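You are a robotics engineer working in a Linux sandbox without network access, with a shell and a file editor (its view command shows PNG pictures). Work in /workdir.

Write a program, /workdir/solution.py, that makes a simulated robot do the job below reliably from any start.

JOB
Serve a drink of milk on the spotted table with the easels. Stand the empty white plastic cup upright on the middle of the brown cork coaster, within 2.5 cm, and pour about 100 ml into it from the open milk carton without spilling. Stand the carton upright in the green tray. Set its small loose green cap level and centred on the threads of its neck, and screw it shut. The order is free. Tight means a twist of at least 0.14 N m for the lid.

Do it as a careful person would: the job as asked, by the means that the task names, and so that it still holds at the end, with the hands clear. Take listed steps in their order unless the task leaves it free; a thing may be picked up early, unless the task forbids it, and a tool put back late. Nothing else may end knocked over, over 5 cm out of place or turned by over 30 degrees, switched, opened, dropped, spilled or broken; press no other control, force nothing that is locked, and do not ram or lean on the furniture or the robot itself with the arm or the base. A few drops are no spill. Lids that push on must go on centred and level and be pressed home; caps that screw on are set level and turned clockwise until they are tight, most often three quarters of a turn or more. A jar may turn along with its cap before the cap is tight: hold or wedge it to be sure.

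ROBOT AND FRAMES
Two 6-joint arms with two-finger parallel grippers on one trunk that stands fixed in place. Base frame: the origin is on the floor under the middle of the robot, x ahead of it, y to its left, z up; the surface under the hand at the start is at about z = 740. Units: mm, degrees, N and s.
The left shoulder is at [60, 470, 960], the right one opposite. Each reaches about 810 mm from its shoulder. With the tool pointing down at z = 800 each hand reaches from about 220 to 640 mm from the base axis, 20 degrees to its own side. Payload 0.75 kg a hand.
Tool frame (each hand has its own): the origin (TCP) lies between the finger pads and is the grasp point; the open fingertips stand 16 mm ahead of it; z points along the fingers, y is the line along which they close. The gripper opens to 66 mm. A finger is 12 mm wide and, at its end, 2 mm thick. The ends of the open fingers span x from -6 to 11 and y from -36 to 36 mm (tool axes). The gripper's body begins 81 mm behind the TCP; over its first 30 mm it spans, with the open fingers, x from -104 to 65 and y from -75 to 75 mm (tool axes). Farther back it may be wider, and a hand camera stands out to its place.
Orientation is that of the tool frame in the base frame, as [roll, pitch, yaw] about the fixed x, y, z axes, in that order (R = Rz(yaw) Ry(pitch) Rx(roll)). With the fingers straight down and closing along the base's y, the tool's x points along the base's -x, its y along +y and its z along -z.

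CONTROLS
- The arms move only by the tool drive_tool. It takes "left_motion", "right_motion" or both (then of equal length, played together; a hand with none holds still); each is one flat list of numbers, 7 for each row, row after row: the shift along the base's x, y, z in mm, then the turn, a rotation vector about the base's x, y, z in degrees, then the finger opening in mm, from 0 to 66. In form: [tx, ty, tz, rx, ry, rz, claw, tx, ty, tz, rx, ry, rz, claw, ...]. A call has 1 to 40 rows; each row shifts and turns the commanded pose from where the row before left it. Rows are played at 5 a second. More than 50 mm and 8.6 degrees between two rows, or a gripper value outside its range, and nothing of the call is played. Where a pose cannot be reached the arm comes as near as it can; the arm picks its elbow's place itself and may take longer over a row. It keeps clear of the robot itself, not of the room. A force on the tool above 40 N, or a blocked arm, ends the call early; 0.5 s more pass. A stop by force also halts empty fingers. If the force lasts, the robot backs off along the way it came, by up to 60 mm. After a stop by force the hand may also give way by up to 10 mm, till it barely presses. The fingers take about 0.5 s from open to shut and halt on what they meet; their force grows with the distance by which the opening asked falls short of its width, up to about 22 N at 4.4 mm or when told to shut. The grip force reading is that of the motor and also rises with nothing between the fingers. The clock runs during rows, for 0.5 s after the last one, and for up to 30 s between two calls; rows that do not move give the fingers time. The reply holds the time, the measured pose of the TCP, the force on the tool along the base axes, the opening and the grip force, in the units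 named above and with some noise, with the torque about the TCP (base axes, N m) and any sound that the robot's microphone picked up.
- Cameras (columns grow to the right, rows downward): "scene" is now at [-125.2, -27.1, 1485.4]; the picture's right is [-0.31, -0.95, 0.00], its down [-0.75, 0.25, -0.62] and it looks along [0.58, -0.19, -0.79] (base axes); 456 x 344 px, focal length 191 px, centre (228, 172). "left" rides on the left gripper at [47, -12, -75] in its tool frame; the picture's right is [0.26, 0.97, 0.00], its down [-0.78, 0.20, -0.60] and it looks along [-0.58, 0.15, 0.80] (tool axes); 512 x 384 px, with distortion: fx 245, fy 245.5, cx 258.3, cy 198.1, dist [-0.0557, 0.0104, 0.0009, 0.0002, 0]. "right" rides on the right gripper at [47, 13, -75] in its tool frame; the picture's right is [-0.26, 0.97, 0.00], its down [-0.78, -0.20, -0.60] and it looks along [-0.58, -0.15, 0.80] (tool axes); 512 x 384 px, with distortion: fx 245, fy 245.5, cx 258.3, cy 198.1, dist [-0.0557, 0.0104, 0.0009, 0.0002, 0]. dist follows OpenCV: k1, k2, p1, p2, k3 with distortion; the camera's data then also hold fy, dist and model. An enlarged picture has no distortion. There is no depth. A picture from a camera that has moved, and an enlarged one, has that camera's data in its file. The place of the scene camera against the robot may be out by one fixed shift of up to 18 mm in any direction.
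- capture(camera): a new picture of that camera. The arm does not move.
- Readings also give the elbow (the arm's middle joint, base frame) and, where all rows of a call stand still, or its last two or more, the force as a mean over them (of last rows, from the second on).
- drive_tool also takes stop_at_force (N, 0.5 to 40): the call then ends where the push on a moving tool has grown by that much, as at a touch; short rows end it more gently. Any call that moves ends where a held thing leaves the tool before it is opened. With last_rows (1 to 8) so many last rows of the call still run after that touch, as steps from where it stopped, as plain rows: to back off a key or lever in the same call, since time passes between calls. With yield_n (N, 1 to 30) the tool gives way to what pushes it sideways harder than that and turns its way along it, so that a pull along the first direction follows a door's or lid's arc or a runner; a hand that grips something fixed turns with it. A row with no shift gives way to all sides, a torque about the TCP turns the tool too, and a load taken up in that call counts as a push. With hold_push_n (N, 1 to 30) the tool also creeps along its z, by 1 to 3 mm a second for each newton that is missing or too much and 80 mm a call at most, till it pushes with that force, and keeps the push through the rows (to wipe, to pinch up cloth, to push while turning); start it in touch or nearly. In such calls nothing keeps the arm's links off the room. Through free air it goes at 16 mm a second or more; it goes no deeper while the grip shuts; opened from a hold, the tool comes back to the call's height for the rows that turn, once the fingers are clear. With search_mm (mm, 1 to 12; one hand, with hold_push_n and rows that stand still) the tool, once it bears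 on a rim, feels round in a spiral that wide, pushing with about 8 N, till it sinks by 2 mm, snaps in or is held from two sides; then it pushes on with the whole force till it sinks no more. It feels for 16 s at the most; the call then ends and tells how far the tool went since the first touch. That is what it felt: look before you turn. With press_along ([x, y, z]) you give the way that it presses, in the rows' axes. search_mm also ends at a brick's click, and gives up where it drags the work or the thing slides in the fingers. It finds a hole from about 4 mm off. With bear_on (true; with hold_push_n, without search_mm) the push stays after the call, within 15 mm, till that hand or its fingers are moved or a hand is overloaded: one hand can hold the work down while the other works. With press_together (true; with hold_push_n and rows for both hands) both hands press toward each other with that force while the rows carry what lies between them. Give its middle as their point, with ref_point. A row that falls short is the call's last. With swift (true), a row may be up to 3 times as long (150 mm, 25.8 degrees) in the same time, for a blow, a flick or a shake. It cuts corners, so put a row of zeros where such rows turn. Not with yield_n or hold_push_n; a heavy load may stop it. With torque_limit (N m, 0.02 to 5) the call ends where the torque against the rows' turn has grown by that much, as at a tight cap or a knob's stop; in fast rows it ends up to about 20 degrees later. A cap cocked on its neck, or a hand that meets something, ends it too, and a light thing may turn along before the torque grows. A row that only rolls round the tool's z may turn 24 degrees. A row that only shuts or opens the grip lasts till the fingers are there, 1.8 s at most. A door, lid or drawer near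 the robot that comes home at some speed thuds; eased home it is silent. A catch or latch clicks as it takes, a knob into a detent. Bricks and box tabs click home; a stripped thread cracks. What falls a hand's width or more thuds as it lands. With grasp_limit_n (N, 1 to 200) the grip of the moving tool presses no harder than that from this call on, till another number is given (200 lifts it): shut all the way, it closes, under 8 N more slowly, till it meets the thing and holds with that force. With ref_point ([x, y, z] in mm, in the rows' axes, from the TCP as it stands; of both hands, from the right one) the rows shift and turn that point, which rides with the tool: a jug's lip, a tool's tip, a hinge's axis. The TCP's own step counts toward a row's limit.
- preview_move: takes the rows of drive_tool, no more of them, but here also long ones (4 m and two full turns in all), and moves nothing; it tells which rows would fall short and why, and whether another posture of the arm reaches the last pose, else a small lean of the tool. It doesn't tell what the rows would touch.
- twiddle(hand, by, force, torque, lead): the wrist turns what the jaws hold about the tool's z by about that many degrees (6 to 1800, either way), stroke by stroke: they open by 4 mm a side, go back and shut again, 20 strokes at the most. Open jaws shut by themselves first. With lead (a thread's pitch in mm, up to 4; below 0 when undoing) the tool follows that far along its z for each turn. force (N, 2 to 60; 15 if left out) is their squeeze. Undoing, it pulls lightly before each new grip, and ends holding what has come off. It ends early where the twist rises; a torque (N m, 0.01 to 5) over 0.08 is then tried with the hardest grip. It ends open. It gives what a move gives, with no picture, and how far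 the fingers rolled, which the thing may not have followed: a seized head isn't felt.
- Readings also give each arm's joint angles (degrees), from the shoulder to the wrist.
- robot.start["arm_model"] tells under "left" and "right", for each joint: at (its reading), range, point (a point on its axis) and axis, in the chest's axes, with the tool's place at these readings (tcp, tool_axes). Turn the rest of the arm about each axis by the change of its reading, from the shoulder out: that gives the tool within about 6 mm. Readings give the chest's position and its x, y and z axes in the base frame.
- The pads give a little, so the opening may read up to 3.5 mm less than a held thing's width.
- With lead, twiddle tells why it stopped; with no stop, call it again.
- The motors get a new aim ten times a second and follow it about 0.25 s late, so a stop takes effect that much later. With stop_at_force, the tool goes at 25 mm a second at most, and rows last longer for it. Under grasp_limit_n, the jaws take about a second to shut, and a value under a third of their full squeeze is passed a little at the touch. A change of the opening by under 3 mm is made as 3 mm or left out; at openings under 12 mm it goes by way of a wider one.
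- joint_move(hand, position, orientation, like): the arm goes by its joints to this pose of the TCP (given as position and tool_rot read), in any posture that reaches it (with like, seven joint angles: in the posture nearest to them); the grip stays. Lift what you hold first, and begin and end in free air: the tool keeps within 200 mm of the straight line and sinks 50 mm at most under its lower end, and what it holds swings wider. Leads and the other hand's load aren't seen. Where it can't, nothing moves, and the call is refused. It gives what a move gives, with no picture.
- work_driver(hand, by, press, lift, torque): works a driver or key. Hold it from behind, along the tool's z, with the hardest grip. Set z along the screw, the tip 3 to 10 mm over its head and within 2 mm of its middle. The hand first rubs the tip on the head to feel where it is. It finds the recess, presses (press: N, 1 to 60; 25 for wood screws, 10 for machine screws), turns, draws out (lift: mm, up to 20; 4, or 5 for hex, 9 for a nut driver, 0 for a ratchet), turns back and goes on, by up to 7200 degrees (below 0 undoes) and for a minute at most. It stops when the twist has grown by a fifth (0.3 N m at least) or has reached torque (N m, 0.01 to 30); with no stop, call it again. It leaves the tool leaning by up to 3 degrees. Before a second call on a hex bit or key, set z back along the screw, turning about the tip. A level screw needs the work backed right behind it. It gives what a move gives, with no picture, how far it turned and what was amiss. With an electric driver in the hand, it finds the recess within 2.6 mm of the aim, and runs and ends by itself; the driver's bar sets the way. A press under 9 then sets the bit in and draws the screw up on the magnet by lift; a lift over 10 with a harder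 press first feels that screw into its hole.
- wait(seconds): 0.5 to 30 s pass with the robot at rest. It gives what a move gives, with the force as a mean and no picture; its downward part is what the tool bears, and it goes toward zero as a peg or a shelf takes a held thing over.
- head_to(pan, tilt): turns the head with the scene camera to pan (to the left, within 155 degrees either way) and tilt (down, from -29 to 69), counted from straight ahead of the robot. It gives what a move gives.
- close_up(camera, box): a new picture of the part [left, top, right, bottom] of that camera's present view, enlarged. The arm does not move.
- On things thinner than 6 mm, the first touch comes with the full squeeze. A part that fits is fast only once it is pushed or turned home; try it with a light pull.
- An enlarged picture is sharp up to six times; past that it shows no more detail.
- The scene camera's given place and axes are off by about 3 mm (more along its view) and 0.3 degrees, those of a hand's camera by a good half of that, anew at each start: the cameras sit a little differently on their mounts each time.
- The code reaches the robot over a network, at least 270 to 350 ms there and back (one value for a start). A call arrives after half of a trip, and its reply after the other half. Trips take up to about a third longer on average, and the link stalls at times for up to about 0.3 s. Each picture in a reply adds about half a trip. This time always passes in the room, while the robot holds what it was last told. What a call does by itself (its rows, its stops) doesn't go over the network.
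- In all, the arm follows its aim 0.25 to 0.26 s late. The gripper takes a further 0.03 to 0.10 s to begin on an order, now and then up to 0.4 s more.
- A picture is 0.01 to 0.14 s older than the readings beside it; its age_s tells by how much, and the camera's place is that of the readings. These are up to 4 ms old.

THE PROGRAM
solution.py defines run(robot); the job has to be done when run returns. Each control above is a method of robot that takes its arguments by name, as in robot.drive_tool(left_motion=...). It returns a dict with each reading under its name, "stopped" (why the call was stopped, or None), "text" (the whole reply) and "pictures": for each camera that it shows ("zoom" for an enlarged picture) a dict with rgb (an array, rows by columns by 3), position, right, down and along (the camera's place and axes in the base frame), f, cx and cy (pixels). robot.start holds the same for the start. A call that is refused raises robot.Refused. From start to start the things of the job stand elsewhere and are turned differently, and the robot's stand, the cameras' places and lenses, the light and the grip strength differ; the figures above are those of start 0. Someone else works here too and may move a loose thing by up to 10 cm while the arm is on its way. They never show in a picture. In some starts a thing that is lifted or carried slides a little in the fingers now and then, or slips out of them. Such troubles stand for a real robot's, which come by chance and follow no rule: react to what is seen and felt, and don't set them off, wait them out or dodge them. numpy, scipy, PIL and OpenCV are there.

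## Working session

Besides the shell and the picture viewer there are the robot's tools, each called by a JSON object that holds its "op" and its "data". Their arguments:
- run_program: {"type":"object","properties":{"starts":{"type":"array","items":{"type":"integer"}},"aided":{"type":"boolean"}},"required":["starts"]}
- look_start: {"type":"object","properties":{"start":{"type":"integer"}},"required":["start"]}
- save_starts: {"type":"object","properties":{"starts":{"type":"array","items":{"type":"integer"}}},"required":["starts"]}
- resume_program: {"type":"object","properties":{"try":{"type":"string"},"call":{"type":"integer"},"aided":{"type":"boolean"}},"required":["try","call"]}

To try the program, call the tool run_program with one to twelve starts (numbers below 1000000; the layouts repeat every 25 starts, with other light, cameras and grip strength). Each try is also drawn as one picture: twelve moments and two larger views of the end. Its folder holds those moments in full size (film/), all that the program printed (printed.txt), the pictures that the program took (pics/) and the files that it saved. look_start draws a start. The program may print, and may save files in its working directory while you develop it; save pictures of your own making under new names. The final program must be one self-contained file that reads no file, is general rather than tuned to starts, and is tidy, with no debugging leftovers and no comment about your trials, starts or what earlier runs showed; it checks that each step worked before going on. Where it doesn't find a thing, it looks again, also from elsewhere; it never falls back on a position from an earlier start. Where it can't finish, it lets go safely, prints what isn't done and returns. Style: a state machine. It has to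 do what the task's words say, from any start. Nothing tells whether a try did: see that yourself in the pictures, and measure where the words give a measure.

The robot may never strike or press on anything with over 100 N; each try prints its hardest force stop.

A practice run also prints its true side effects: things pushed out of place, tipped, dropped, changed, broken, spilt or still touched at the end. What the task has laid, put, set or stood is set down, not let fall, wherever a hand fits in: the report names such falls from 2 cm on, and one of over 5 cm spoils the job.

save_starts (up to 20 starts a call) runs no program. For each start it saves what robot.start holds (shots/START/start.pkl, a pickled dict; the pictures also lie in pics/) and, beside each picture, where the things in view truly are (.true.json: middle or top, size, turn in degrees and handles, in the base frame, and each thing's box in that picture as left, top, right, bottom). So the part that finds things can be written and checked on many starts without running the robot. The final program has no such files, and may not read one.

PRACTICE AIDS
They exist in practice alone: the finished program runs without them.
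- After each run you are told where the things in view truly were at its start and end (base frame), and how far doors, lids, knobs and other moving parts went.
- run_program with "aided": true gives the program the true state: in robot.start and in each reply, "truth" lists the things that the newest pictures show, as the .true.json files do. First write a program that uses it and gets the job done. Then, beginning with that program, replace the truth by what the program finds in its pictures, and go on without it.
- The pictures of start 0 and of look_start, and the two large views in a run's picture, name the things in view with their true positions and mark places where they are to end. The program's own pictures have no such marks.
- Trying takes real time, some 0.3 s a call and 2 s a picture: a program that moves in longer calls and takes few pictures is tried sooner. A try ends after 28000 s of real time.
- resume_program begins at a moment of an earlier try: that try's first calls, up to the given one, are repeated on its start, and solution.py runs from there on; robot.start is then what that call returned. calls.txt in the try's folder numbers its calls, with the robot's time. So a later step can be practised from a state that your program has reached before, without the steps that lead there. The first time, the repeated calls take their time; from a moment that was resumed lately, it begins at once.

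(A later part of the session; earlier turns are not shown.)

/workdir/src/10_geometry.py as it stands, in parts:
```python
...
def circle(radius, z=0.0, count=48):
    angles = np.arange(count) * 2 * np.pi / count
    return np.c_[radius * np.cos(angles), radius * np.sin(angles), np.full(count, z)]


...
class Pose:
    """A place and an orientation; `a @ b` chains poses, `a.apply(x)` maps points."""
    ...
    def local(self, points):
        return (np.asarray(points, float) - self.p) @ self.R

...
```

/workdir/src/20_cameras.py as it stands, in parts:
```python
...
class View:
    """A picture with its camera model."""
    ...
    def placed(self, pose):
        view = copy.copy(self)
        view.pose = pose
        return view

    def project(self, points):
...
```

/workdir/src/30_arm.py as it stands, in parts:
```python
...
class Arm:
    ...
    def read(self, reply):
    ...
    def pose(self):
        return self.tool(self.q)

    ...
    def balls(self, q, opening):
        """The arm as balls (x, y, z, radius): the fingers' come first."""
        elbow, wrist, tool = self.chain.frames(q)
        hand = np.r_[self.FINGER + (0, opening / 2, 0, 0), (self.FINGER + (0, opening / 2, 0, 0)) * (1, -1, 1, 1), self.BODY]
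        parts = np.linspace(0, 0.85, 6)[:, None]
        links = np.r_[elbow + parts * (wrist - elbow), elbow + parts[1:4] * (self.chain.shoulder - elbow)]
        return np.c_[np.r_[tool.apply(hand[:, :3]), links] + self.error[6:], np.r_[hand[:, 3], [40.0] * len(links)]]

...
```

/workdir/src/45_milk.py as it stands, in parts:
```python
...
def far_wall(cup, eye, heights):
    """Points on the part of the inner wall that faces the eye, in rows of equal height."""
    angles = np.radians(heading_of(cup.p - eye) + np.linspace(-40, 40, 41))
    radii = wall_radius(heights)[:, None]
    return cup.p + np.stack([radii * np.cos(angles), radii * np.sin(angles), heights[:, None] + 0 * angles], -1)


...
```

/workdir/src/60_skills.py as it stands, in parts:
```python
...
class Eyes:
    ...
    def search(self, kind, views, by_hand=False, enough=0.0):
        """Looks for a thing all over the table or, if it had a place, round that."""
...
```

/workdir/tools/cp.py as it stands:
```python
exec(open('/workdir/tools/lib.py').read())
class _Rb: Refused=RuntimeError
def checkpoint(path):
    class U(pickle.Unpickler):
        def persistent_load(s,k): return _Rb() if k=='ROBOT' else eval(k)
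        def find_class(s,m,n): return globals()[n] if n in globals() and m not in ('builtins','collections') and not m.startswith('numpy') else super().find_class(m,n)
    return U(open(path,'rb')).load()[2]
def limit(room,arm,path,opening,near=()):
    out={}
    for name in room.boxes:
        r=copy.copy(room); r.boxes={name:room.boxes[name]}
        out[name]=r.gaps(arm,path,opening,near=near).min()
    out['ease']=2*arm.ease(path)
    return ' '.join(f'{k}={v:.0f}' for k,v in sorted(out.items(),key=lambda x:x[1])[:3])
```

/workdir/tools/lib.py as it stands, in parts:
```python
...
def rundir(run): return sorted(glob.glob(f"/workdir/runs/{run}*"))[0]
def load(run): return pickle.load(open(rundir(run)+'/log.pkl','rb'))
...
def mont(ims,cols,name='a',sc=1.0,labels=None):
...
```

View /workdir/view/a.png

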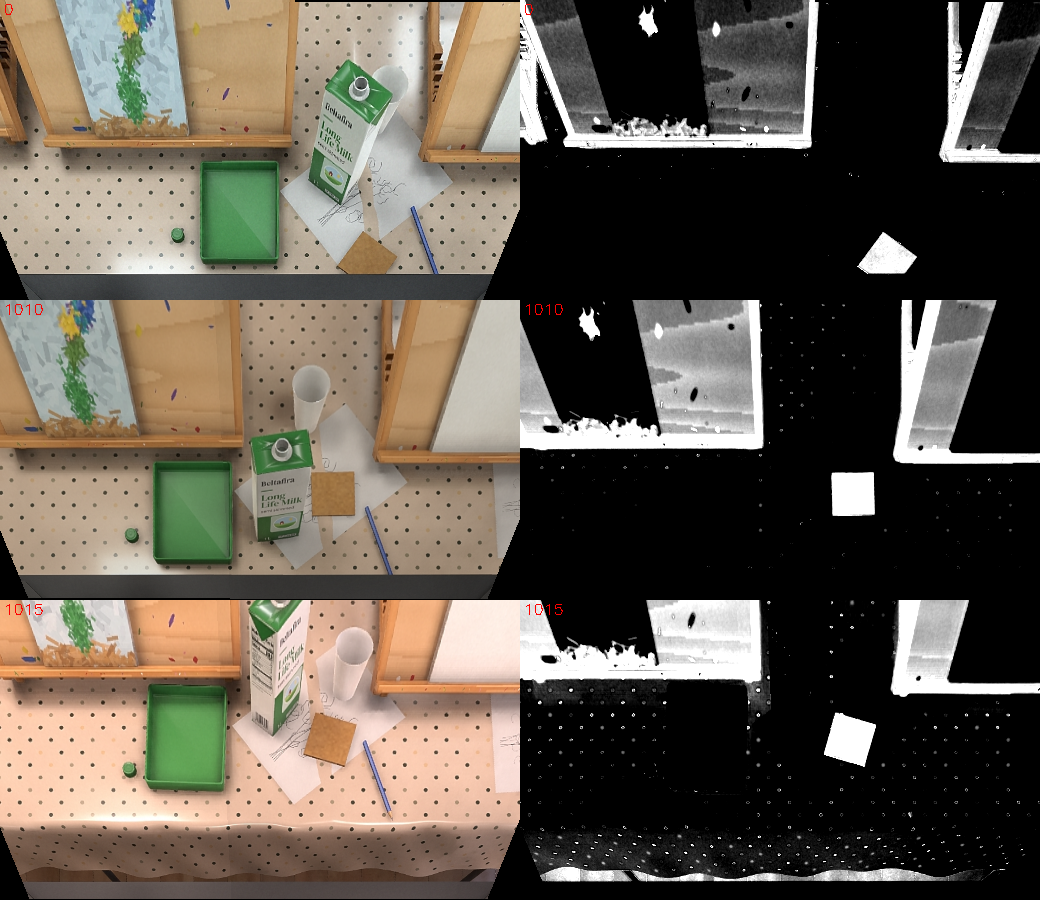

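```bash
cd /workdir; cat > tools/cupshare.py <<'E'
import re,glob,numpy as np
for f in sorted(glob.glob('/workdir/runs/0[45]*_start*/debug.txt')):
    name=f.split('/')[3]
    if int(name[:3])<44: continue
    pours=[];sh=None
    for l in open(f):
        m=re.search(r'heading=(\d+), side=(-?\d+)',l)
        if m: pours.append([m.group(1)+'/'+m.group(2),[]])
        m=re.search(r'cup sh ([\d.]+)',l)
        if m: sh=float(m.group(1))
        m=re.search(r'TILT (\S+) (\S+) ml (\S+)',l)
        if m: pours[-1][1].append((float(m.group(1)),sh,float(m.group(3))))
    for p,r in pours:
        if len(r)>1:
            s=[x[1] for x in r]; first=next((x[2] for x in r if x[2]),0)
            print(name[:3],name[9:],p,'ready',s[0],'first',s[1],'min',min(s[1:]),'max',max(s[1:]),'n',len(r),'firstml',first,'blind',sum(1 for i,x in enumerate(r) if x[2]==0 and any(y[2] for y in r[:i])))
E
python3 tools/cupshare.py; python3 tools/hop.py | cut -c1-200
```

```text
start126 250/-90 coaster [ 349. -241.] off [  75. -106.] | 0.0 0.1 0.1 0.0 0.6 | 25:1.9 . . . . . . . . . | after 0.2
start135 180/60 coaster [ 388. -251.] off [-8.  5.] | 0.0 0.1 0.1 0.2 0.1 | 20:2.0 27:0.7 . 43:1.3 . . . . . . . . . . | after 0.1
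start136 90/75 coaster [ 360. -271.] off [-2. -1.] | 0.0 0.1 0.1 0.7 0.2 | . 48:0.7 . . . . . . . | after 0.3
start137 100/90 coaster [ 328. -238.] off [ 3. -1.] | 0.0 0.2 0.3 0.9 2.3 | . . 47:0.5 . . . . . . . . | after 0.2
start140 90/90 coaster [ 365. -249.] off [ 4. -1.] | 0.0 0.0 0.1 0.2 1.8 | . . 53:0.5 . . . . . . . | after 0.3
start145 70/90 coaster [ 444. -270.] off [-2. -1.] | 0.1 0.1 2.8 0.1 0.7 | . 55:1.1 . . . . . . | after 0.4
start148 110/75 coaster [ 304. -243.] off [-2. -4.] | 0.0 0.1 0.1 0.1 0.1 | 20:1.0 . 37:0.5 53:0.5 . . . . . . . . | after 0.1
start154 100/75 coaster [ 365. -258.] off [-3.  2.] | 0.0 0.1 0.0 0.0 0.1 | 23:1.0 0:1.3 . . 44:0.5 . . . . . . | after 0.0
start159 90/90 coaster [ 346. -259.] off [ 3. -1.] | 0.0 0.1 0.2 0.1 0.3 | 34:0.7 . . 53:6.5 . . . . . . . | after 0.3
start160 90/75 coaster [ 388. -251.] off [3. 2.] | 0.0 0.0 0.1 0.0 0.3 | 19:0.8 . . . . . . . . . . . | after 0.1
start161 90/75 coaster [ 360. -271.] off [-3. -1.] | 0.0 0.1 0.1 2.0 0.8 | 51:0.6 56:0.6 . . . . . . . | after 0.2
start163 190/90 coaster [ 316. -197.] off [2. 1.] | 0.0 0.1 0.0 0.0 0.2 | . . . 42:1.0 . . . . . . . . . . . . | after 0.1
start200 180/90 coaster [ 247. -226.] off [ 6. -3.] | 0.1 0.0 0.0 0.1 0.0 | . . 26:3.1 . . . . . . . . . . . . | after 0.0
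start203 90/75 coaster [ 354. -237.] off [-2.  1.] | 0.0 0.2 0.0 1.0 0.4 | . 50:1.2 . . . . . . . . . . | after 0.1
start205 180/75 coaster [ 303. -240.] off [ 4. -1.] | 0.1 0.0 0.0 0.1 0.1 | . 8:1.1 22:0.9 . . . 56:0.7 . . . . . . . . . | after 0.2
start207 70/-60 coaster [ 316. -248.] off [ 3. -6.] | 0.1 0.0 0.0 0.0 0.0 | . 0:0.7 0:2.1 . 36:0.8 42:0.7 . . . . . . . . . . | after 0.1
start208 140/90 coaster [ 277. -250.] off [-3.  5.] | 0.0 0.0 0.1 0.0 0.0 | . . . . . . . . . . | after 0.1
start214 100/75 coaster [ 360. -271.] off [-6.  4.] | 0.0 0.0 0.0 0.0 0.0 | . . . 11:1.1 27:0.8 . . . . . . . . . . . | after 0.1
start216 170/90 coaster [ 309. -222.] off [6. 2.] | 0.0 0.0 0.0 0.0 0.1 | 24:0.8 . . 51:0.5 . . . . . . . . | after 0.1
start218 110/75 coaster [ 297. -236.] off [ 6. -0.] | 0.0 0.1 0.1 0.2 0.2 | . 17:1.4 32:0.5 45:0.7 . . . . . . . . . . . . | after 0.4
start219 100/75 coaster [ 345. -260.] off [ 1. -3.] | 0.0 0.1 0.1 0.0 0.0 | . 23:0.6 . . . . . . . . . . . . | after 0.2
start221 200/75 coaster [ 299. -259.] off [ 5. -2.] | 0.1 0.0 0.1 0.0 0.0 | . . . . . . . . . . . . . . | after 0.1
start224 90/75 coaster [ 370. -251.] off [-0.  5.] | 0.1 0.0 0.1 0.1 0.0 | . . . . . . . . . . . . . | after 0.6
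start202 190/90 coaster [ 262. -232.] off [-4. -9.] | 0.0 0.0 0.1 0.0 0.0 | . . . . . . . . . . . . . . . . | after 0.1
start1001 180/60 coaster [ 349. -241.] off [6. 3.] | 0.0 0.0 0.0 0.3 0.2 | 32:1.0 . . . . . . . . . . . | after 0.0
start1004 100/75 coaster [ 365. -258.] off [ 0. -3.] | 0.0 0.0 0.0 0.0 0.3 | 23:0.8 0:1.4 . . . . . . . . . . . | after 0.1
start1006 80/75 coaster [ 360. -271.] off [-2.  0.] | 0.1 0.1 0.1 0.2 1.9 | . . . . . . . . . . . . | after 0.2
start1009 90/90 coaster [ 346. -259.] off [2. 2.] | 0.1 0.6 1.4 0.1 0.0 | . . . . . . . . . . . | after 0.1
start1010 240/-90 coaster [ 388. -251.] off [2. 0.] | 0.0 0.0 0.3 0.2 0.1 | 27:1.4 0:4.1 0:4.9 0:3.4 0:6.1 51:4.9 51:7.2 51:6.0 51:1.8 52:2.3 52:5.6 0:6.9 52:3.2 0:5.0 52:4.3 52:3.0 | after 3.1
start1011 90/75 coaster [ 360. -271.] off [-3.  8.] | 0.0 0.1 0.1 0.3 0.6 | . 40:1.1 . . 58:0.5 . . . . . . . | after 0.2
start1012 100/90 coaster [ 328. -239.] off [ 1. -2.] | 0.0 0.0 0.1 0.0 0.1 | . . . . . . . . . . . . . | after 0.1
start1013 190/90 coaster [ 316. -196.] off [-2. -2.] | 0.0 0.0 0.1 0.1 0.0 | . . 25:0.6 32:0.9 . 53:1.8 . . . . . . . . | after 0.1
start1017 100/75 coaster [ 352. -236.] off [4. 0.] | 0.1 0.0 0.1 0.1 0.3 | 26:0.5 18:0.9 . . . . . . . . . . | after 0.2
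start1020 70/90 coaster [ 444. -271.] off [3. 1.] | 0.1 0.2 0.2 0.3 0.1 | . . . . . . . . . . | after 0.3
start1022 80/75 coaster [ 420. -217.] off [3. 2.] | 0.0 0.0 0.0 0.0 0.1 | . . . . . . . . . . . . . . . . | after 0.1Traceback (most recent call last):
  File "/workdir/tools/cupshare.py", line 16, in <module>
    print(name[:3],name[9:],p,'ready',s[0],'first',s[1],'min',min(s[1:]),'max',max(s[1:]),'n',len(r),'firstml',first,'blind',sum(1 for i,x in enumerate(r) if x[2]==0 and any(y[2] for y in r[:i])))
                                                              ~~~^^^^^^^
TypeError: '<' not supported between instances of 'NoneType' and 'NoneType'
```

```bash
cd /workdir; cat src/50_plan.py
```

```text
# ---------------------------------------------------------------- planning

class Grasp:
    """A way to hold a thing: the tool's pose and the way out in the thing's frame, and what the fingers do.

    On the way in, the hand's camera looks at `shape` before it goes to each of the `stops`: a part
    of the way, and how exactly to stand there. A thing that slides by more than `give` is taken anew.
    """

    def __init__(self, kind, tool, way, opening, force, widths, penalty, stops, shape=None):
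        self.kind, self.tool, self.way = kind, tool, np.array(way, float)
        self.stops, self.shape, self.depth_doubt = stops, shape or kind, 2.0 * (kind is CARTON)
        self.give, self.sway = {CARTON: (14.0, 2.0), CUP: (16.0, 1.2), CAP: (3.5, 0.5)}[kind]
        self.opening, self.force, self.widths, self.penalty = opening, force, widths, penalty
        self.before = tool.shifted(way)

    def holds(self, opening):
        return self.widths[0] < opening < self.widths[1]


def rim_grasps(height):
    """Pinches of the cup's wall, leaning with it."""
    grasps = []
    for side, pitch, flipped in product((1, -1), (80, 70), (True, False)):
        tool = Pose((-3, side * wall_radius(height), height), turn([-side * 6.5, 0, 0]) @ aimed((0, 0, 0), 0, pitch, flipped).R)
        penalty = 0.6 * (80 - pitch) + 2 * (not flipped)
        grasps.append(Grasp(CUP, tool, -58 * tool.R[:, 2], 32, 14, (0.8, 12), penalty, ((0.6, 2.5), (0, None))))
    return grasps


TOP_GRASPS = [Grasp(CARTON, aimed((0, 0, 165), 0, pitch, flipped), (0, 0, 65), 66, 200, (56, 62.2),
                    0.12 * abs(pitch - 75) + 1.5 * (not flipped), ((0.85, None), (0.75, 0.9), (0.45, None), (0, None)))
              for pitch, flipped in product((72, 88, 55, 38), (True, False))]
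SIDE_GRASPS = [Grasp(CARTON, aimed((-7, 0, 97), 0, pitch), (-62, 0, 15), 66, 200, (56, 62.2), 0.1 * pitch, ((1, 1.3), (0.65, None), (0, None)), CARTON_BODY)
               for pitch in (5, 17, 29)]
EMPTY_CUP_GRASPS, FULL_CUP_GRASPS = rim_grasps(67), rim_grasps(73)
CAP_GRASPS = [Grasp(CAP, aimed((0, 0, 17.5), 0, 90), (0, 0, 40), 44, 19, (24, 30), 0, ((0.4, 1.2), (0, 1.2)))]

Load = namedtuple("Load", "grasp hold origin")
Pick = namedtuple("Pick", "merit arm grasp pose before at")
Slide = namedtuple("Slide", "merit poses end")
Carry = namedtuple("Carry", "merit slide poses end")
Pour = namedtuple("Pour", "merit bonus heading side ready")

READY_TILT, FIRST_TILT, LEVEL_TILT, LAST_TILT = 66.0, 77.0, 91.0, 110.0
CAP_HEADINGS = (15, -10, 40)
BENDS = [(0, 0.5), (70, 0.5), (-70, 0.5), (0, 0.15), (0, 0.85), (140, 0.5), (-140, 0.5)]
CARTON_SKIN = np.concatenate([np.linspace(a, b, 12) for z in (0, *range(112, 193, 8))
                              for a, b in zip(rectangle(45, 30.5, z), np.roll(rectangle(45, 30.5, z), 1, 0))])


def best_of(options, enough=GOOD):
    """The first option that is good enough, else the best that will do at all, else None."""
    best = None
    for option in options:
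        if option is not None and option[0] > (best[0] if best else LEAST):
            best = option
            if option[0] >= enough:
                break
    return best


def plan_picks(room, arms, pose, grasps):
    """All ways to take a thing where it stands, the best first. `pose` in each is turned to suit the grasp."""
    kind, picks = grasps[0].kind, []
    near = kind.name, "neck", "coaster", "carton" if pose.p[2] > TABLE + CARTON_TOP else "table"
    for arm, grasp, yaw in product(arms, grasps, range(0, 360, 20 if kind.round else 180)):
        thing = pose @ Pose(R=about_z(yaw))
        for q in arm.postures(thing @ grasp.before):
            path = arm.line(q, thing @ grasp.tool, step=24)
            merit = room.merit(arm, path, grasp.opening, near=near)
            if merit > LEAST:
                picks.append(Pick(merit, arm, grasp, thing, q, path[-1]))
    return sorted(picks, key=lambda pick: pick.grasp.penalty - pick.merit - 0.03 * pick.arm.ease(pick.at))


def lifting(arm, q):
    """How easily the arm lifts the carton from a posture."""
    rise = arm.line(q, arm.tool(q).shifted(45 * UP), step=24)
    return arm.reserve(rise + [rise[-1] - (0, 1, 0, 0, 0, 0)]) if rise else -np.inf


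def plan_slide(room, arm, q, load, other):
    """How to draw a carton that stands too far out over the table, until the arm can lift it; or None."""
    start = arm.tool(q)

    def ways():
        yield Slide(lifting(arm, q), [], q)
        for distance, swerve in product((35, 70, 105), (0, 25, -25, 50, -50)):
            end = start.shifted(distance * about_z(heading_of(arm.chain.shoulder - start.p) + swerve)[:, 0] + 3 * UP)
            path = arm.line(q, end, step=24)
            if path:
                skin = [arm.tool(stop).apply(load) for stop in (path[len(path) // 2], path[-1])]
                yield Slide(min(room.merit(arm, path, 60, near=("table",), other=other), room.floor_gap(np.concatenate(skin)),
                                arm.reserve(path, lifted=False), lifting(arm, path[-1])), [end], path[-1])

    return best_of(ways(), FAIR)


def plan_carry(room, arm, q, kind, hold, goal, other=None):
    """A low, clear way for a held thing to a goal pose; `hold` is the tool's pose in the thing's frame.

    Where it can, the heavy carton goes so high that it would clear the tray's wall after a slide in the fingers.
    """
    load, slide = hold.local(surface(kind)), Slide(AMPLE, [], q)
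    if kind is CARTON and arm.tool(q).apply(load)[:, 2].min() < TABLE + 15:
        slide = plan_slide(room, arm, q, load, other)
        if slide is None:
            return None
    ends = arm.tool(slide.end), goal @ hold
    across = np.cross(UP, ends[1].p - ends[0].p)
    across /= max(length(across), 1e-9)
    had = room.gaps(arm, [slide.end], 60, load, near=("table", "coaster"))[0]
    safe = (kind is CARTON) * (40 + min(CARTON_TOP - hold.p[2], 60))

    def ways():
        for height in sorted((22, 45, 72, 108, 150, 228), key=lambda height: (height < safe, abs(height - safe))):
            high, over = (end.shifted(max(0, TABLE + height - end.apply(load)[:, 2].min()) * UP) for end in ends)
            rise = arm.line(slide.end, high, step=24)
            for bend, turned in BENDS if rise and arm.postures(over) else ():
                middle = Pose((high.p + over.p) / 2 + bend * across, high.towards(over, turned).R)
                way = arm.line(rise[-1], middle, over, step=24)
                merit = room.merit(arm, way, 60, load, other=other, had=had)
                fall = merit > LEAST and arm.line(way[-1], ends[1], step=24)
                if fall:
                    merit = min(merit, slide.merit, room.merit(arm, rise + fall, 60, near=("table", "coaster"), other=other),
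                                arm.reserve(rise + way + fall) if kind is CARTON else AMPLE)
                    yield Carry(merit, slide.poses, [high, middle, over], fall[-1])

    return best_of(ways(), min(GOOD + 2, slide.merit))


def in_tray(tray, carton, margin=0.0):
    return bool(np.all(np.abs(tray.local(CARTON.corners(carton))[:, :2]) < np.array([100, 80]) - margin))


def tray_spots(tray, most_yaw=105):
    """Poses for the carton that leave room to the tray's walls."""
    for yaw, x, y in product(range(0, most_yaw + 1, 15), (0, -18, 18, -36, 36), (0, -15, 15, -30, 30)):
        spot = standing(*(tray.p[:2] + (x, y)), TABLE + TRAY_FLOOR, yaw)
        if in_tray(tray, spot, 12):
            yield spot


def table_spots(room, at):
    """Poses for the carton on the table between tray and coaster, out of the cup's way."""
    room, skin = room.changed(CARTON), surface(CARTON)
    across = np.linspace(at[TRAY].p, at[COASTER].p, 21)[8:15, :2]
    for yaw, x in product(range(0, 106, 15), (0, -30, 30, -60, 60, -90, 90, -120)):
        spots = [standing(*(place + (x, 0)), TABLE, yaw) for place in across]
        spots = [spot for spot in spots if room.floor_gap(spot.apply(skin)) > GOOD - 2 and length((spot.p - at[CUP].p)[:2]) > 130]
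        yield from spots[:1] + spots[2:][-1:]


def spout(cup, pour, tilt):
    """The tilted carton's pose: its lip over the cup, its body just clear of the rim and well above the table."""
    R = about_z(pour.heading) @ about_y(tilt) @ about_z(-pour.side)
    lip = LIP_RADIUS * about_z(pour.side)[:, 0] + NECK_TOP * UP
    pose = Pose(cup.p - 8 * about_z(pour.heading)[:, 0] - R @ lip, R)
    points = pose.apply(CARTON_SKIN) - cup.p
    off_rim = np.maximum(length(points[:, :2]) - CUP_RADIUS - 6, 0)
    return pose.shifted(max(np.max(CUP_HEIGHT + 10 - 1.5 * off_rim - points[:, 2]), 70 - points[:, 2].min()) * UP)


def shadowed(eye, points, balls):
    """Which points have a ball in their line of sight."""
    return np.any(length(np.cross(balls[:, None, :3] - eye, unit(points - eye))) < balls[:, 3:] + 3, 0)


def plan_pours(room, arm, hold, cup, scene):
    """All ways to tilt the carton over the cup with the milk's level in view, the best first.

    The bonus goes to a short fall of the milk, and to a carton whose top the scene camera sees.
    """
    load, eye, pours = hold.local(surface(CARTON)), scene.pose.p, []
    wall = far_wall(cup, eye, np.array([35.0, 52.0])).reshape(-1, 3)
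    for heading, side in product(range(40, 290, 10), (90, -90, 75, -75, 60, -60)):
        pour = Pour(0, 0, heading, side, None)
        for q in arm.postures(spout(cup, pour, READY_TILT) @ hold):
            poses = [spout(cup, pour, tilt) for tilt in (FIRST_TILT, 92, LAST_TILT)]
            blocked = np.any([hidden(scene, wall, [CARTON.corners(pose, 4)]) for pose in poses], 0)
            path = arm.line(q, *[pose @ hold for pose in poses], step=24) if blocked.mean() < 0.4 else None
            merit = room.merit(arm, path, 60, load, near=("cup",))
            if merit > LEAST:
                balls = np.concatenate([arm.balls(stop, 60) for stop in (path[-1], path[-4])])
                blocked |= shadowed(eye, wall, balls)
                top = poses[1].apply(circle(30, CARTON_TOP, 12))
                seen = (1 - shadowed(eye, top, balls).mean()) * (poses[1].R[:, 2] @ unit(eye - top[0]) > 0.12)
                fall = poses[1].apply(NECK_TOP * UP)[2] - LIP_RADIUS - cup.p[2] - CUP_HEIGHT
                pours.append(Pour(min(merit, arm.reserve(path + path[::-1]), AMPLE - 45 * blocked.mean()),
                                  0.2 * (56 - fall) + 2.5 * seen, heading, side, q))
    return sorted((pour for pour in pours if pour.merit > LEAST), key=lambda pour: -worth(pour, AMPLE) - 0.02 * pour.merit)


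def worth(pour, merit):
    return min(pour.merit, merit, GOOD) + pour.bonus


def plan_way_to_pour(room, arm, q, hold, cup, pours):
    """The best of the pours that the carton can be carried to from posture q, as (merit, pour, carry), or None."""
    def ways():
        for pour in [pour for pour in pours if pour.ready[4] * q[4] > 0][:5]:
            carry = plan_carry(room, arm, q, CARTON, hold, spout(cup, pour, READY_TILT))
            if carry and np.abs(carry.end - pour.ready).max() < 5:
                yield worth(pour, carry.merit), pour, carry

    return best_of(ways())


def plan_serving(room, arm, spots, cup, scene, reach=lambda spot: (AMPLE,)):
    """A side pick of the carton, at one of the spots, that leads to a pour: (merit, pick, how it gets there), or None."""
    empty = room.changed(CARTON).changed(CUP, cup)
    pours = {grasp: plan_pours(empty, arm, grasp.tool, cup, scene) for grasp in SIDE_GRASPS}

    def promise(pick):
        return min(pick.merit, max((worth(pour, AMPLE) for pour in pours[pick.grasp] if pour.ready[4] * pick.at[4] > 0), default=0))

    def ways():
        picks = [pick for spot in spots for pick in plan_picks(empty.changed(CARTON, spot), [arm], spot, SIDE_GRASPS) if promise(pick)]
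        for pick in sorted(picks, key=lambda pick: pick.grasp.penalty - min(promise(pick), lifting(arm, pick.at)) - 0.03 * arm.ease(pick.at))[:60]:
            move = reach(pick.pose)
            if move:
                way = plan_way_to_pour(empty, arm, pick.at, pick.grasp.tool, cup, pours[pick.grasp])
                yield way and (min(pick.merit, move[0], way[1].merit, way[2].merit), pick, move)

    return best_of(islice(ways(), 15))


def plan_move(room, picks, goals, other=None):
    """The best pick and the goal to which it carries a thing, as (merit, pick, goal), or None."""
    def ways():
        for pick in picks:
            arm, grasp, empty = pick.arm, pick.grasp, room.changed(pick.grasp.kind)
            for goal in goals(pick.pose):
                for q in arm.postures(goal @ grasp.before):
                    merit = q[4] * pick.at[4] > 0 and empty.merit(arm, arm.line(q, goal @ grasp.tool, step=24), near=("table", "coaster"))
                    if merit > LEAST:
                        carry = plan_carry(empty, arm, pick.at, grasp.kind, grasp.tool, goal, other)
                        yield carry and (min(pick.merit, carry.merit, merit), pick, goal)

    return best_of(islice(ways(), 8))


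def carton_picks(room, arms, pose):
    """The ways to take the carton and move it, best from above."""
    picks = plan_picks(room, arms, pose, TOP_GRASPS) + plan_picks(room, arms, pose, SIDE_GRASPS)
    merits = {id(pick): plan_slide(room.changed(CARTON), pick.arm, pick.at, pick.grasp.tool.local(surface(CARTON)), None) for pick in picks}
    return sorted((pick for pick in picks if merits[id(pick)]), key=lambda pick: -min(merits[id(pick)].merit, pick.merit, GOOD))


def either_way(spots):
    return [spot @ Pose(R=about_z(yaw)) for spot in spots for yaw in (0, 180)]


def plan_staging(room, arms, at, cup, scene):
    """A move of the carton to where the right hand can take it to pour: (merit, pick, goal), or None."""
    picks = carton_picks(room, arms, at[CARTON])
    plans = (plan_serving(room, arms[0], spots, cup, scene, lambda spot: plan_move(room, picks, lambda _: either_way([spot])))
             for spots in (tray_spots(at[TRAY]), table_spots(room, at)))
    serving = best_of(plans, FAIR + 2)
    return serving and (serving[0], *serving[2][1:])


def plan_storing(room, arms, at):
    """Any move of the carton into the tray: (merit, pick, goal), or None."""
    spots = either_way(tray_spots(at[TRAY], 165))
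    return plan_move(room, carton_picks(room, arms, at[CARTON]), lambda pose: sorted(spots, key=lambda spot: abs(wrap(spot.yaw - pose.yaw)))[::5])


def over_neck(carton):
    """Poses for the cap from which it goes straight down onto the neck."""
    return [standing(*carton.apply((NECK_TOP + 20) * UP), heading) for heading in CAP_HEADINGS]


def waiting_places(tray):
    """Poses in which the cap waits, beside the tray, while the carton is stood there."""
    return [standing(*(tray.p + offset), heading) for offset in ((-20, 200, 275), (20, 150, 310)) for heading in CAP_HEADINGS]


def capping_merit(room, arms, carton, q):
    """How much room the left hand has to turn the cap while the right one holds the carton in posture q."""
    right, left = arms
    above = left.postures(over_neck(carton)[0] @ CAP_GRASPS[0].tool)
    if not above:
        return -np.inf
    seated = left.chain.solve(left.chain.tool(above[0]).shifted(-25 * UP), above[0])
    rolls = [np.r_[seated[:5], roll] for roll in range(-180, 180, 20)]
    return min(room.gaps(left, rolls, 38, near=("carton", "neck"), other=right.balls(q, 60)).min(), 2 * left.ease(above[0]))


def plan_standing(room, arms, tray, start, grasp, hold, other):
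    """A carry of the carton from the posture `start` to where in the tray it can be capped: (merit, carry, spot), or None."""
    right, room, stands = arms[0], room.changed(CARTON), []
    for spot in tray_spots(tray):
        there = room.changed(CARTON, spot)
        for q in right.postures(spot @ hold):
            merit = there.merit(right, right.line(q, (spot @ hold).shifted(spot.R @ grasp.way), step=24), near=("carton", "table"))
            if merit > LEAST and q[4] * start[4] > 0:
                merit = min(merit, capping_merit(there, arms, spot, q), right.reserve([q, q]), GOOD + 6)
                stands.append((merit + 0.03 * right.ease(q), merit, spot))
    stands = sorted((stand for stand in stands if stand[1] > LEAST), key=lambda stand: -stand[0])[:12]
    ways = ((merit, plan_carry(room, right, start, CARTON, hold, spot, other), spot) for _, merit, spot in stands)
    return best_of((carry and (min(merit, carry.merit), carry, spot) for merit, carry, spot in ways),
                   min(GOOD, max((stand[1] for stand in stands), default=0)) - 2)
```

```bash
cd /workdir; sed -i 's/<44/<47/' tools/cupshare.py; python3 tools/cupshare.py; grep -n "cup sh\|TILT\|TROUBLE" runs/050_start1010/debug.txt | sed -n '30,75p' | cut -c1-150
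```

```text
047 126 250/-90 ready 0.45 first 0.52 min 0.44 max 0.63 n 36 firstml 24.8 blind 0
047 135 180/60 ready 0.88 first 0.93 min 0.84 max 0.97 n 45 firstml 20.2 blind 0
047 136 90/75 ready 0.95 first 0.92 min 0.88 max 0.97 n 35 firstml 45.7 blind 0
047 137 100/90 ready 0.96 first 0.87 min 0.73 max 0.87 n 42 firstml 31.5 blind 1
047 140 90/90 ready 0.99 first 0.93 min 0.85 max 0.96 n 38 firstml 42.6 blind 1
047 145 70/90 ready 0.88 first 0.81 min 0.66 max 0.83 n 36 firstml 51.0 blind 0
047 148 110/75 ready 0.93 first 0.88 min 0.76 max 0.92 n 36 firstml 20.2 blind 0
047 154 100/75 ready 0.93 first 0.96 min 0.81 max 0.96 n 37 firstml 23.0 blind 1
047 159 90/90 ready 0.95 first 0.9 min 0.77 max 0.9 n 39 firstml 34.4 blind 0
047 160 90/75 ready 0.93 first 0.94 min 0.8 max 0.96 n 36 firstml 19.3 blind 0
047 161 90/75 ready 0.94 first 0.94 min 0.92 max 0.98 n 37 firstml 51.0 blind 0
047 163 170/90 ready 0.94 first 0.9 min 0.9 max 0.98 n 30 firstml 9.7 blind 0
047 163 170/90 ready 0.94 first 0.94 min 0.88 max 0.94 n 33 firstml 50.0 blind 0
047 163 190/90 ready 0.95 first 0.95 min 0.95 max 0.96 n 4 firstml 96.7 blind 0
048 200 180/90 ready 0.97 first 0.97 min 0.82 max 0.97 n 45 firstml 13.1 blind 0
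048 203 90/75 ready 0.95 first 0.96 min 0.91 max 0.98 n 38 firstml 26.7 blind 0
048 205 180/75 ready 0.92 first 0.92 min 0.83 max 0.95 n 42 firstml 4.0 blind 0
048 207 70/-60 ready 0.87 first 0.89 min 0.75 max 0.91 n 44 firstml 12.3 blind 2
048 208 140/90 ready 0.85 first 0.89 min 0.86 max 0.96 n 37 firstml 33.5 blind 0
048 214 100/75 ready 0.93 first 0.92 min 0.78 max 0.92 n 40 firstml 3.2 blind 2
048 216 170/90 ready 0.89 first 0.93 min 0.81 max 0.94 n 36 firstml 23.9 blind 0
048 218 110/75 ready 0.92 first 0.9 min 0.75 max 0.95 n 42 firstml 10.6 blind 0
048 219 100/75 ready 0.93 first 0.96 min 0.84 max 0.97 n 41 firstml 22.0 blind 0
048 221 200/75 ready 0.86 first 0.89 min 0.88 max 0.96 n 39 firstml 14.9 blind 0
048 224 90/75 ready 0.88 first 0.89 min 0.68 max 0.89 n 43 firstml 32.5 blind 2
049 202 190/90 ready 0.93 first 0.92 min 0.88 max 0.95 n 44 firstml 5.6 blind 0
050 1001 180/60 ready 0.91 first 0.86 min 0.82 max 0.96 n 36 firstml 31.5 blind 0
050 1004 100/75 ready 0.9 first 0.92 min 0.76 max 0.92 n 40 firstml 23.0 blind 2
050 1006 80/75 ready 0.93 first 0.94 min 0.82 max 0.95 n 39 firstml 34.4 blind 0
050 1009 90/90 ready 0.92 first 0.89 min 0.77 max 0.92 n 38 firstml 45.7 blind 0
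050 1010 240/-90 ready 0.37 first 0.52 min 0.5 max 0.66 n 29 firstml 26.7 blind 0
050 1010 240/-90 ready 0.1 first 0.1 min 0.1 max 0.32 n 23 firstml 51.0 blind 2
050 1010 240/-90 ready 0.14 first 0.1 min 0.1 max 0.23 n 52 firstml 52.1 blind 4
050 1011 90/75 ready 0.97 first 0.95 min 0.83 max 0.99 n 41 firstml 36.4 blind 0
050 1012 100/90 ready 0.89 first 0.74 min 0.62 max 0.79 n 38 firstml 26.7 blind 1
050 1013 190/90 ready 0.93 first 0.98 min 0.89 max 0.99 n 39 firstml 8.9 blind 0
050 1017 100/75 ready 0.91 first 0.96 min 0.73 max 0.96 n 40 firstml 25.8 blind 0
050 1020 70/90 ready 0.77 first 0.84 min 0.71 max 0.84 n 40 firstml 50.0 blind 0
050 1022 80/75 ready 0.95 first 0.95 min 0.78 max 0.95 n 50 firstml 64.5 blind 19
364:[253 500]   TILT 88.7 88.6 ml 0.0
366:[255 504]   cup sh 0.59 d [ 0. -0.] None
370:[256 504]   TILT 89.6 89.5 ml 0.0
372:[258 507]   cup sh 0.61 d [-0.  0.] None
377:[259 507]   TILT 90.5 90.6 ml 0.0
379:[261 510]   cup sh 0.59 d [ 0. -0.] None
388:[262 510]   TILT 91.4 91.4 ml 0.0
390:[264 513]   cup sh 0.64 d [0. 0.] None
399:[265 513]   TILT 91.9 91.6 ml 0.0
401:[267 516]   cup sh 0.62 d [-0. -0.] None
405:[268 516]   TILT 92.3 92.0 ml 0.0
407:[270 519]   cup sh 0.64 d [ 0. -0.] None
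416:[271 519]   TILT 92.8 92.7 ml 0.0
418:[273 522]   cup sh 0.66 d [ 0. -0.] None
427:[274 522]   TILT 93.2 93.2 ml 0.0
429:[276 525]   cup sh 0.63 d [0. 0.] None
438:[277 525]   TILT 93.7 93.4 ml 0.0
440:[279 528]   cup sh 0.65 d [-0. -0.] None
449:[280 528]   TILT 94.1 93.9 ml 0.0
451:[282 532]   cup sh 0.63 d [-0. -0.] None
460:[283 532]   TILT 94.6 94.2 ml 0.0
462:[285 535]   cup sh 0.64 d [-0.3 -0. ] None
471:[286 535]   TILT 95.0 95.1 ml 0.0
473:[288 538]   cup sh 0.62 d [ 0.2 -0.1] None
482:[289 538]   TILT 95.5 95.3 ml 0.0
484:[291 541]   cup sh 0.62 d [0.1 0.1] None
493:[292 541]   TILT 95.9 96.1 ml 0.0
495:[294 544]   cup sh 0.64 d [1. 1.] None
504:[295 544]   TILT 96.4 96.6 ml 26.7
506:[297 547]   cup sh 0.27 d [-1.2 -3.4] None
507:[297 547] !! TROUBLE the cup has left its place
534:[317 571]   cup sh 0.10 d [ 1.2 -3.9] None
538:[318 571]   TILT 66.0 66.1 ml 0.0
540:[320 576]   cup sh 0.10 d [-2.9 -3.9] None
544:[321 576]   TILT 77.0 77.8 ml 0.0
546:[323 579]   cup sh 0.15 d [-1.5 -3. ] None
550:[324 579]   TILT 77.8 77.9 ml 0.0
552:[326 582]   cup sh 0.21 d [ 2.  -5.8] None
556:[327 582]   TILT 78.5 78.9 ml 0.0
558:[329 585]   cup sh 0.18 d [ 1.1 -4.8] None
562:[330 585]   TILT 79.3 79.1 ml 51.0
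564:[332 588]   cup sh 0.19 d [ 4.8 -5.4] None
568:[333 588]   TILT 79.7 79.8 ml 51.0
570:[335 591]   cup sh 0.14 d [ 3.2 -5.1] None
574:[336 591]   TILT 80.0 80.0 ml 51.0
576:[338 594]   cup sh 0.10 d [-1.1 -1.4] None
```

```bash
cd /workdir; grep "TILT\|  pour" runs/050_start1022/debug.txt | tail -34 | cut -c1-170; cat tools/fr.py tools/f.py
```

```text
[257 487]   TILT 90.5 90.3 ml 0.0
[260 490]   TILT 91.4 91.7 ml 0.0
[263 493]   TILT 91.9 91.9 ml 0.0
[266 496]   TILT 92.3 92.8 ml 0.0
[269 499]   TILT 92.8 92.8 ml 0.0
[272 502]   TILT 93.2 93.3 ml 0.0
[275 506]   TILT 93.7 93.6 ml 0.0
[278 509]   TILT 94.1 94.3 ml 0.0
[281 512]   TILT 94.6 94.3 ml 0.0
[284 515]   TILT 95.0 94.9 ml 0.0
[287 518]   TILT 95.5 96.1 ml 64.5
[290 521]   TILT 95.6 95.4 ml 0.0
[293 524]   TILT 95.8 96.0 ml 0.0
[296 527]   TILT 96.0 95.9 ml 0.0
[299 531]   TILT 82.0 81.5 ml 0.0
[302 534]   TILT 85.0 84.6 ml 0.0
[305 538]   TILT 88.0 87.9 ml 0.0
[308 542]   TILT 96.0 95.9 ml 0.0
[311 545]   TILT 96.4 96.7 ml 0.0
[314 548]   TILT 96.9 96.9 ml 0.0
[317 551]   TILT 97.3 97.5 ml 0.0
[320 554]   TILT 97.8 97.7 ml 0.0
[323 557]   TILT 98.2 98.2 ml 0.0
[326 560]   TILT 98.7 99.2 ml 0.0
[329 563]   TILT 99.1 99.1 ml 0.0
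[332 566]   TILT 99.6 99.6 ml 0.0
[335 569]   TILT 100.0 100.5 ml 0.0
[338 573]   TILT 100.5 100.0 ml 0.0
[341 576]   TILT 100.9 101.3 ml 0.0
[344 579]   TILT 101.4 101.5 ml 0.0
[347 582]   TILT 101.8 102.0 ml 110.2
[350 586]   TILT 87.8 87.6 ml 106.1
[353 590]   TILT 90.8 90.9 ml 104.7
[356 593]   TILT 93.8 93.5 ml 98.0
exec(open('/workdir/tools/lib.py').read())
L=load(sys.argv[1]); a,b=int(sys.argv[2]),int(sys.argv[3]); n=0; ims=[];lab=[]
for e in L[1:]:
    if e[0]=='cmd': continue
    n+=1
    if a<=n<=b:
        for c,p in e[3].get('pictures',{}).items():
            if len(sys.argv)<6 or c in sys.argv[5].split(','): ims.append(cv2.resize(p['rgb'],(456,344))); lab.append(f'{n} {c}')
mont(ims,int(sys.argv[4]),labels=lab)
exec(open('/workdir/tools/lib.py').read())
L=load(sys.argv[1]); want=[int(a) for a in sys.argv[3:]]; n=0; ims=[];lab=[]
for e in L[1:]:
    if e[0]=='cmd': continue
    n+=1
    if n in want:
        for c,p in e[3].get('pictures',{}).items(): ims.append(cv2.resize(p['rgb'],(456,344))); lab.append(f'{n} {c}')
mont(ims,int(sys.argv[2]),labels=lab)
```

```bash
cd /workdir; cat > tools/pf.py <<'E'
exec(open('/workdir/tools/lib.py').read())
# pf.py run cols i j k.. : the scene zooms of the pour steps (counted from the end if negative)
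def pour_views(run):
    L=load(run); sc=[e for e in L if e[0]=='cmd' and e[1]=='scene']; out=[]; z=None
    for e in L[1:]:
        if e[0]=='close_up': z=e[3]['pictures']['zoom']
        elif e[0]=='cmd' and e[1]=='pour': out.append((z,e[2],e[3]))
    return out,Pose(*sc[0][3])
if __name__=='__main__' and len(sys.argv)>3:
    V,sc=pour_views(sys.argv[1]); idx=[int(a) for a in sys.argv[3:]]
    mont([V[i][0]['rgb'] for i in idx],int(sys.argv[2]),labels=[f'{i} t{Pose(*V[i][2][:2]).tilt:.1f} ml {V[i][2][3]:.0f}' for i in idx],sc=0.8)
E
python3 tools/pf.py 050_start1022 4 0 -25 -24 -23 -19 -14 -12 -10 -8 -6 -5 -3
```

```text
(no output)
```

View /workdir/view/a.png

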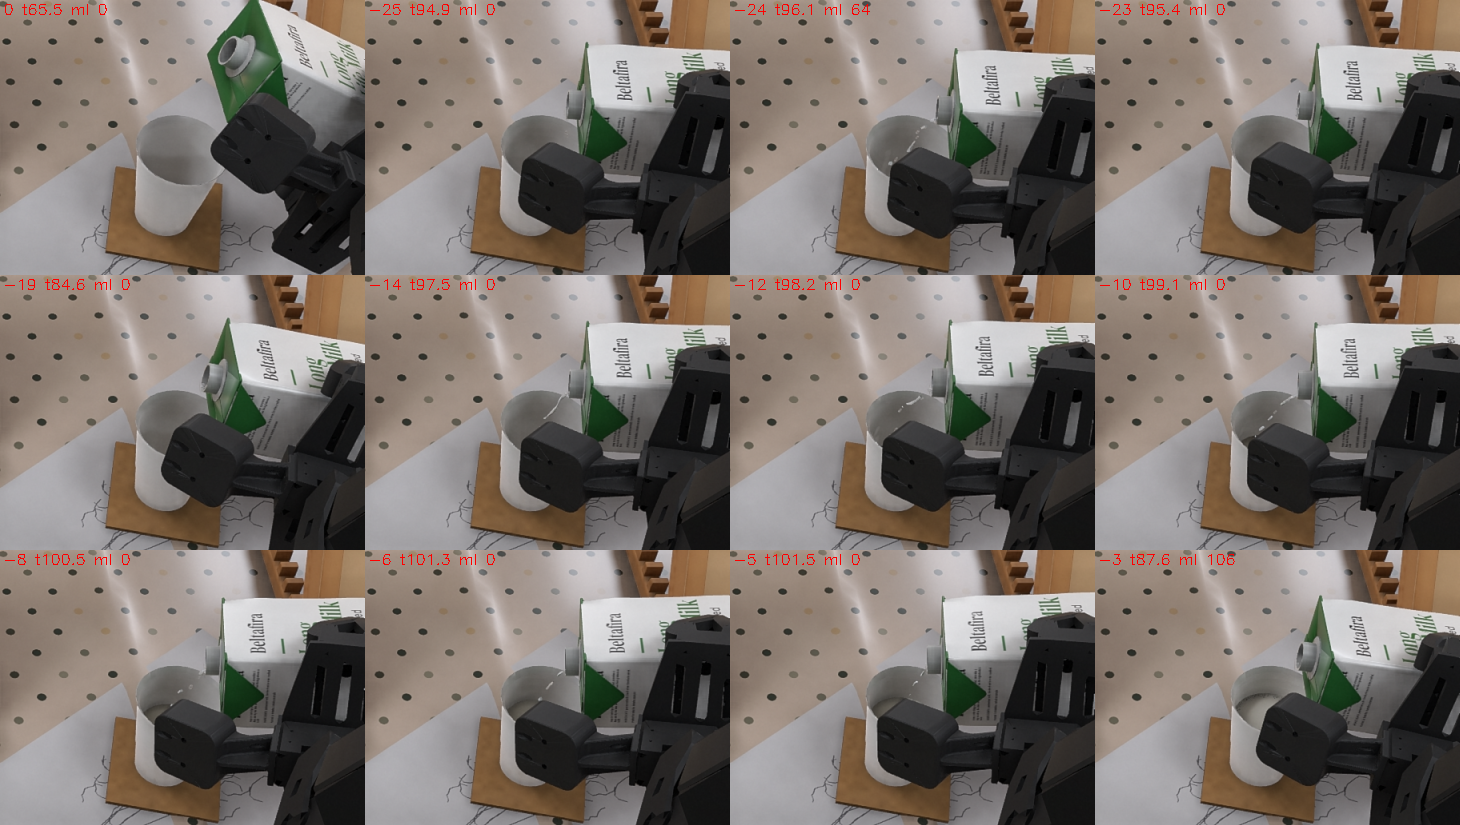

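```bash
cd /workdir; cat > tools/balls_ov.py <<'E'
exec(open('/workdir/tools/cp.py').read())
def pour_steps(run):
    d=rundir(run); L=load(run); n=0; out=[]; z=None; last=None
    cps=sorted((int(f.split('cp_')[1].split('_')[0]),f) for f in glob.glob(d+'/cp_*_pour.pkl'))
    for e in L[1:]:
        if e[0]!='cmd':
            n+=1
            if 'left_position' in e[3]: last=e[3]
            if e[0]=='close_up': z=e[3]['pictures']['zoom']
        elif e[1]=='pour': out.append((n,z,last,e[3]))
    return out,checkpoint(cps[-1][1])
if len(sys.argv)>1:
  ims=[];lab=[]
  for spec in sys.argv[1:]:
    run,i=spec.split(':'); S,job=pour_steps(run); n,z,last,(p,R,cup,ml)=S[int(i)]
    arm=job.right; arm.read(last); v=View(z).placed(job.scene.pose); im=v.rgb.copy()
    for b in arm.balls(arm.q,arm.opening):
        c=v.project(b[:3]); r=b[3]*v.focal[0]/v.pose.local(b[:3])[2]
        cv2.circle(im,tuple(int(x) for x in c),int(r),(255,60,60),1)
    for x in v.project(far_wall(Pose(cup),v.pose.p,np.array([35.,52.])).reshape(-1,3)): cv2.circle(im,tuple(int(a) for a in x),1,(0,255,0),-1)
    ims.append(im); lab.append(spec)
  mont(ims,3,labels=lab)
E
python3 tools/balls_ov.py 050_start1022:-10 050_start1020:-10 047_start145:-10 050_start1012:-10 048_start224:-10 050_start1006:-10; grep "  pour" runs/050_start1022/debug.txt runs/050_start1020/debug.txt runs/047_start145/debug.txt runs/050_start1012/debug.txt| cut -c1-150
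```

```text
runs/050_start1022/debug.txt:[206 428]   pour Pour(merit=np.float64(11.28048780487805), bonus=np.float64(5.446545463330471), heading=80, side=75, read
runs/050_start1020/debug.txt:[133 316]   pour Pour(merit=np.float64(10.946906595162929), bonus=np.float64(5.03398479759926), heading=70, side=90, read
runs/047_start145/debug.txt:[107 241]   pour Pour(merit=np.float64(8.83383962435768), bonus=np.float64(5.03398479759926), heading=70, side=90, ready=a
runs/050_start1012/debug.txt:[105 232]   pour Pour(merit=np.float64(23.353658536585368), bonus=np.float64(7.53398479759926), heading=100, side=90, rea
```

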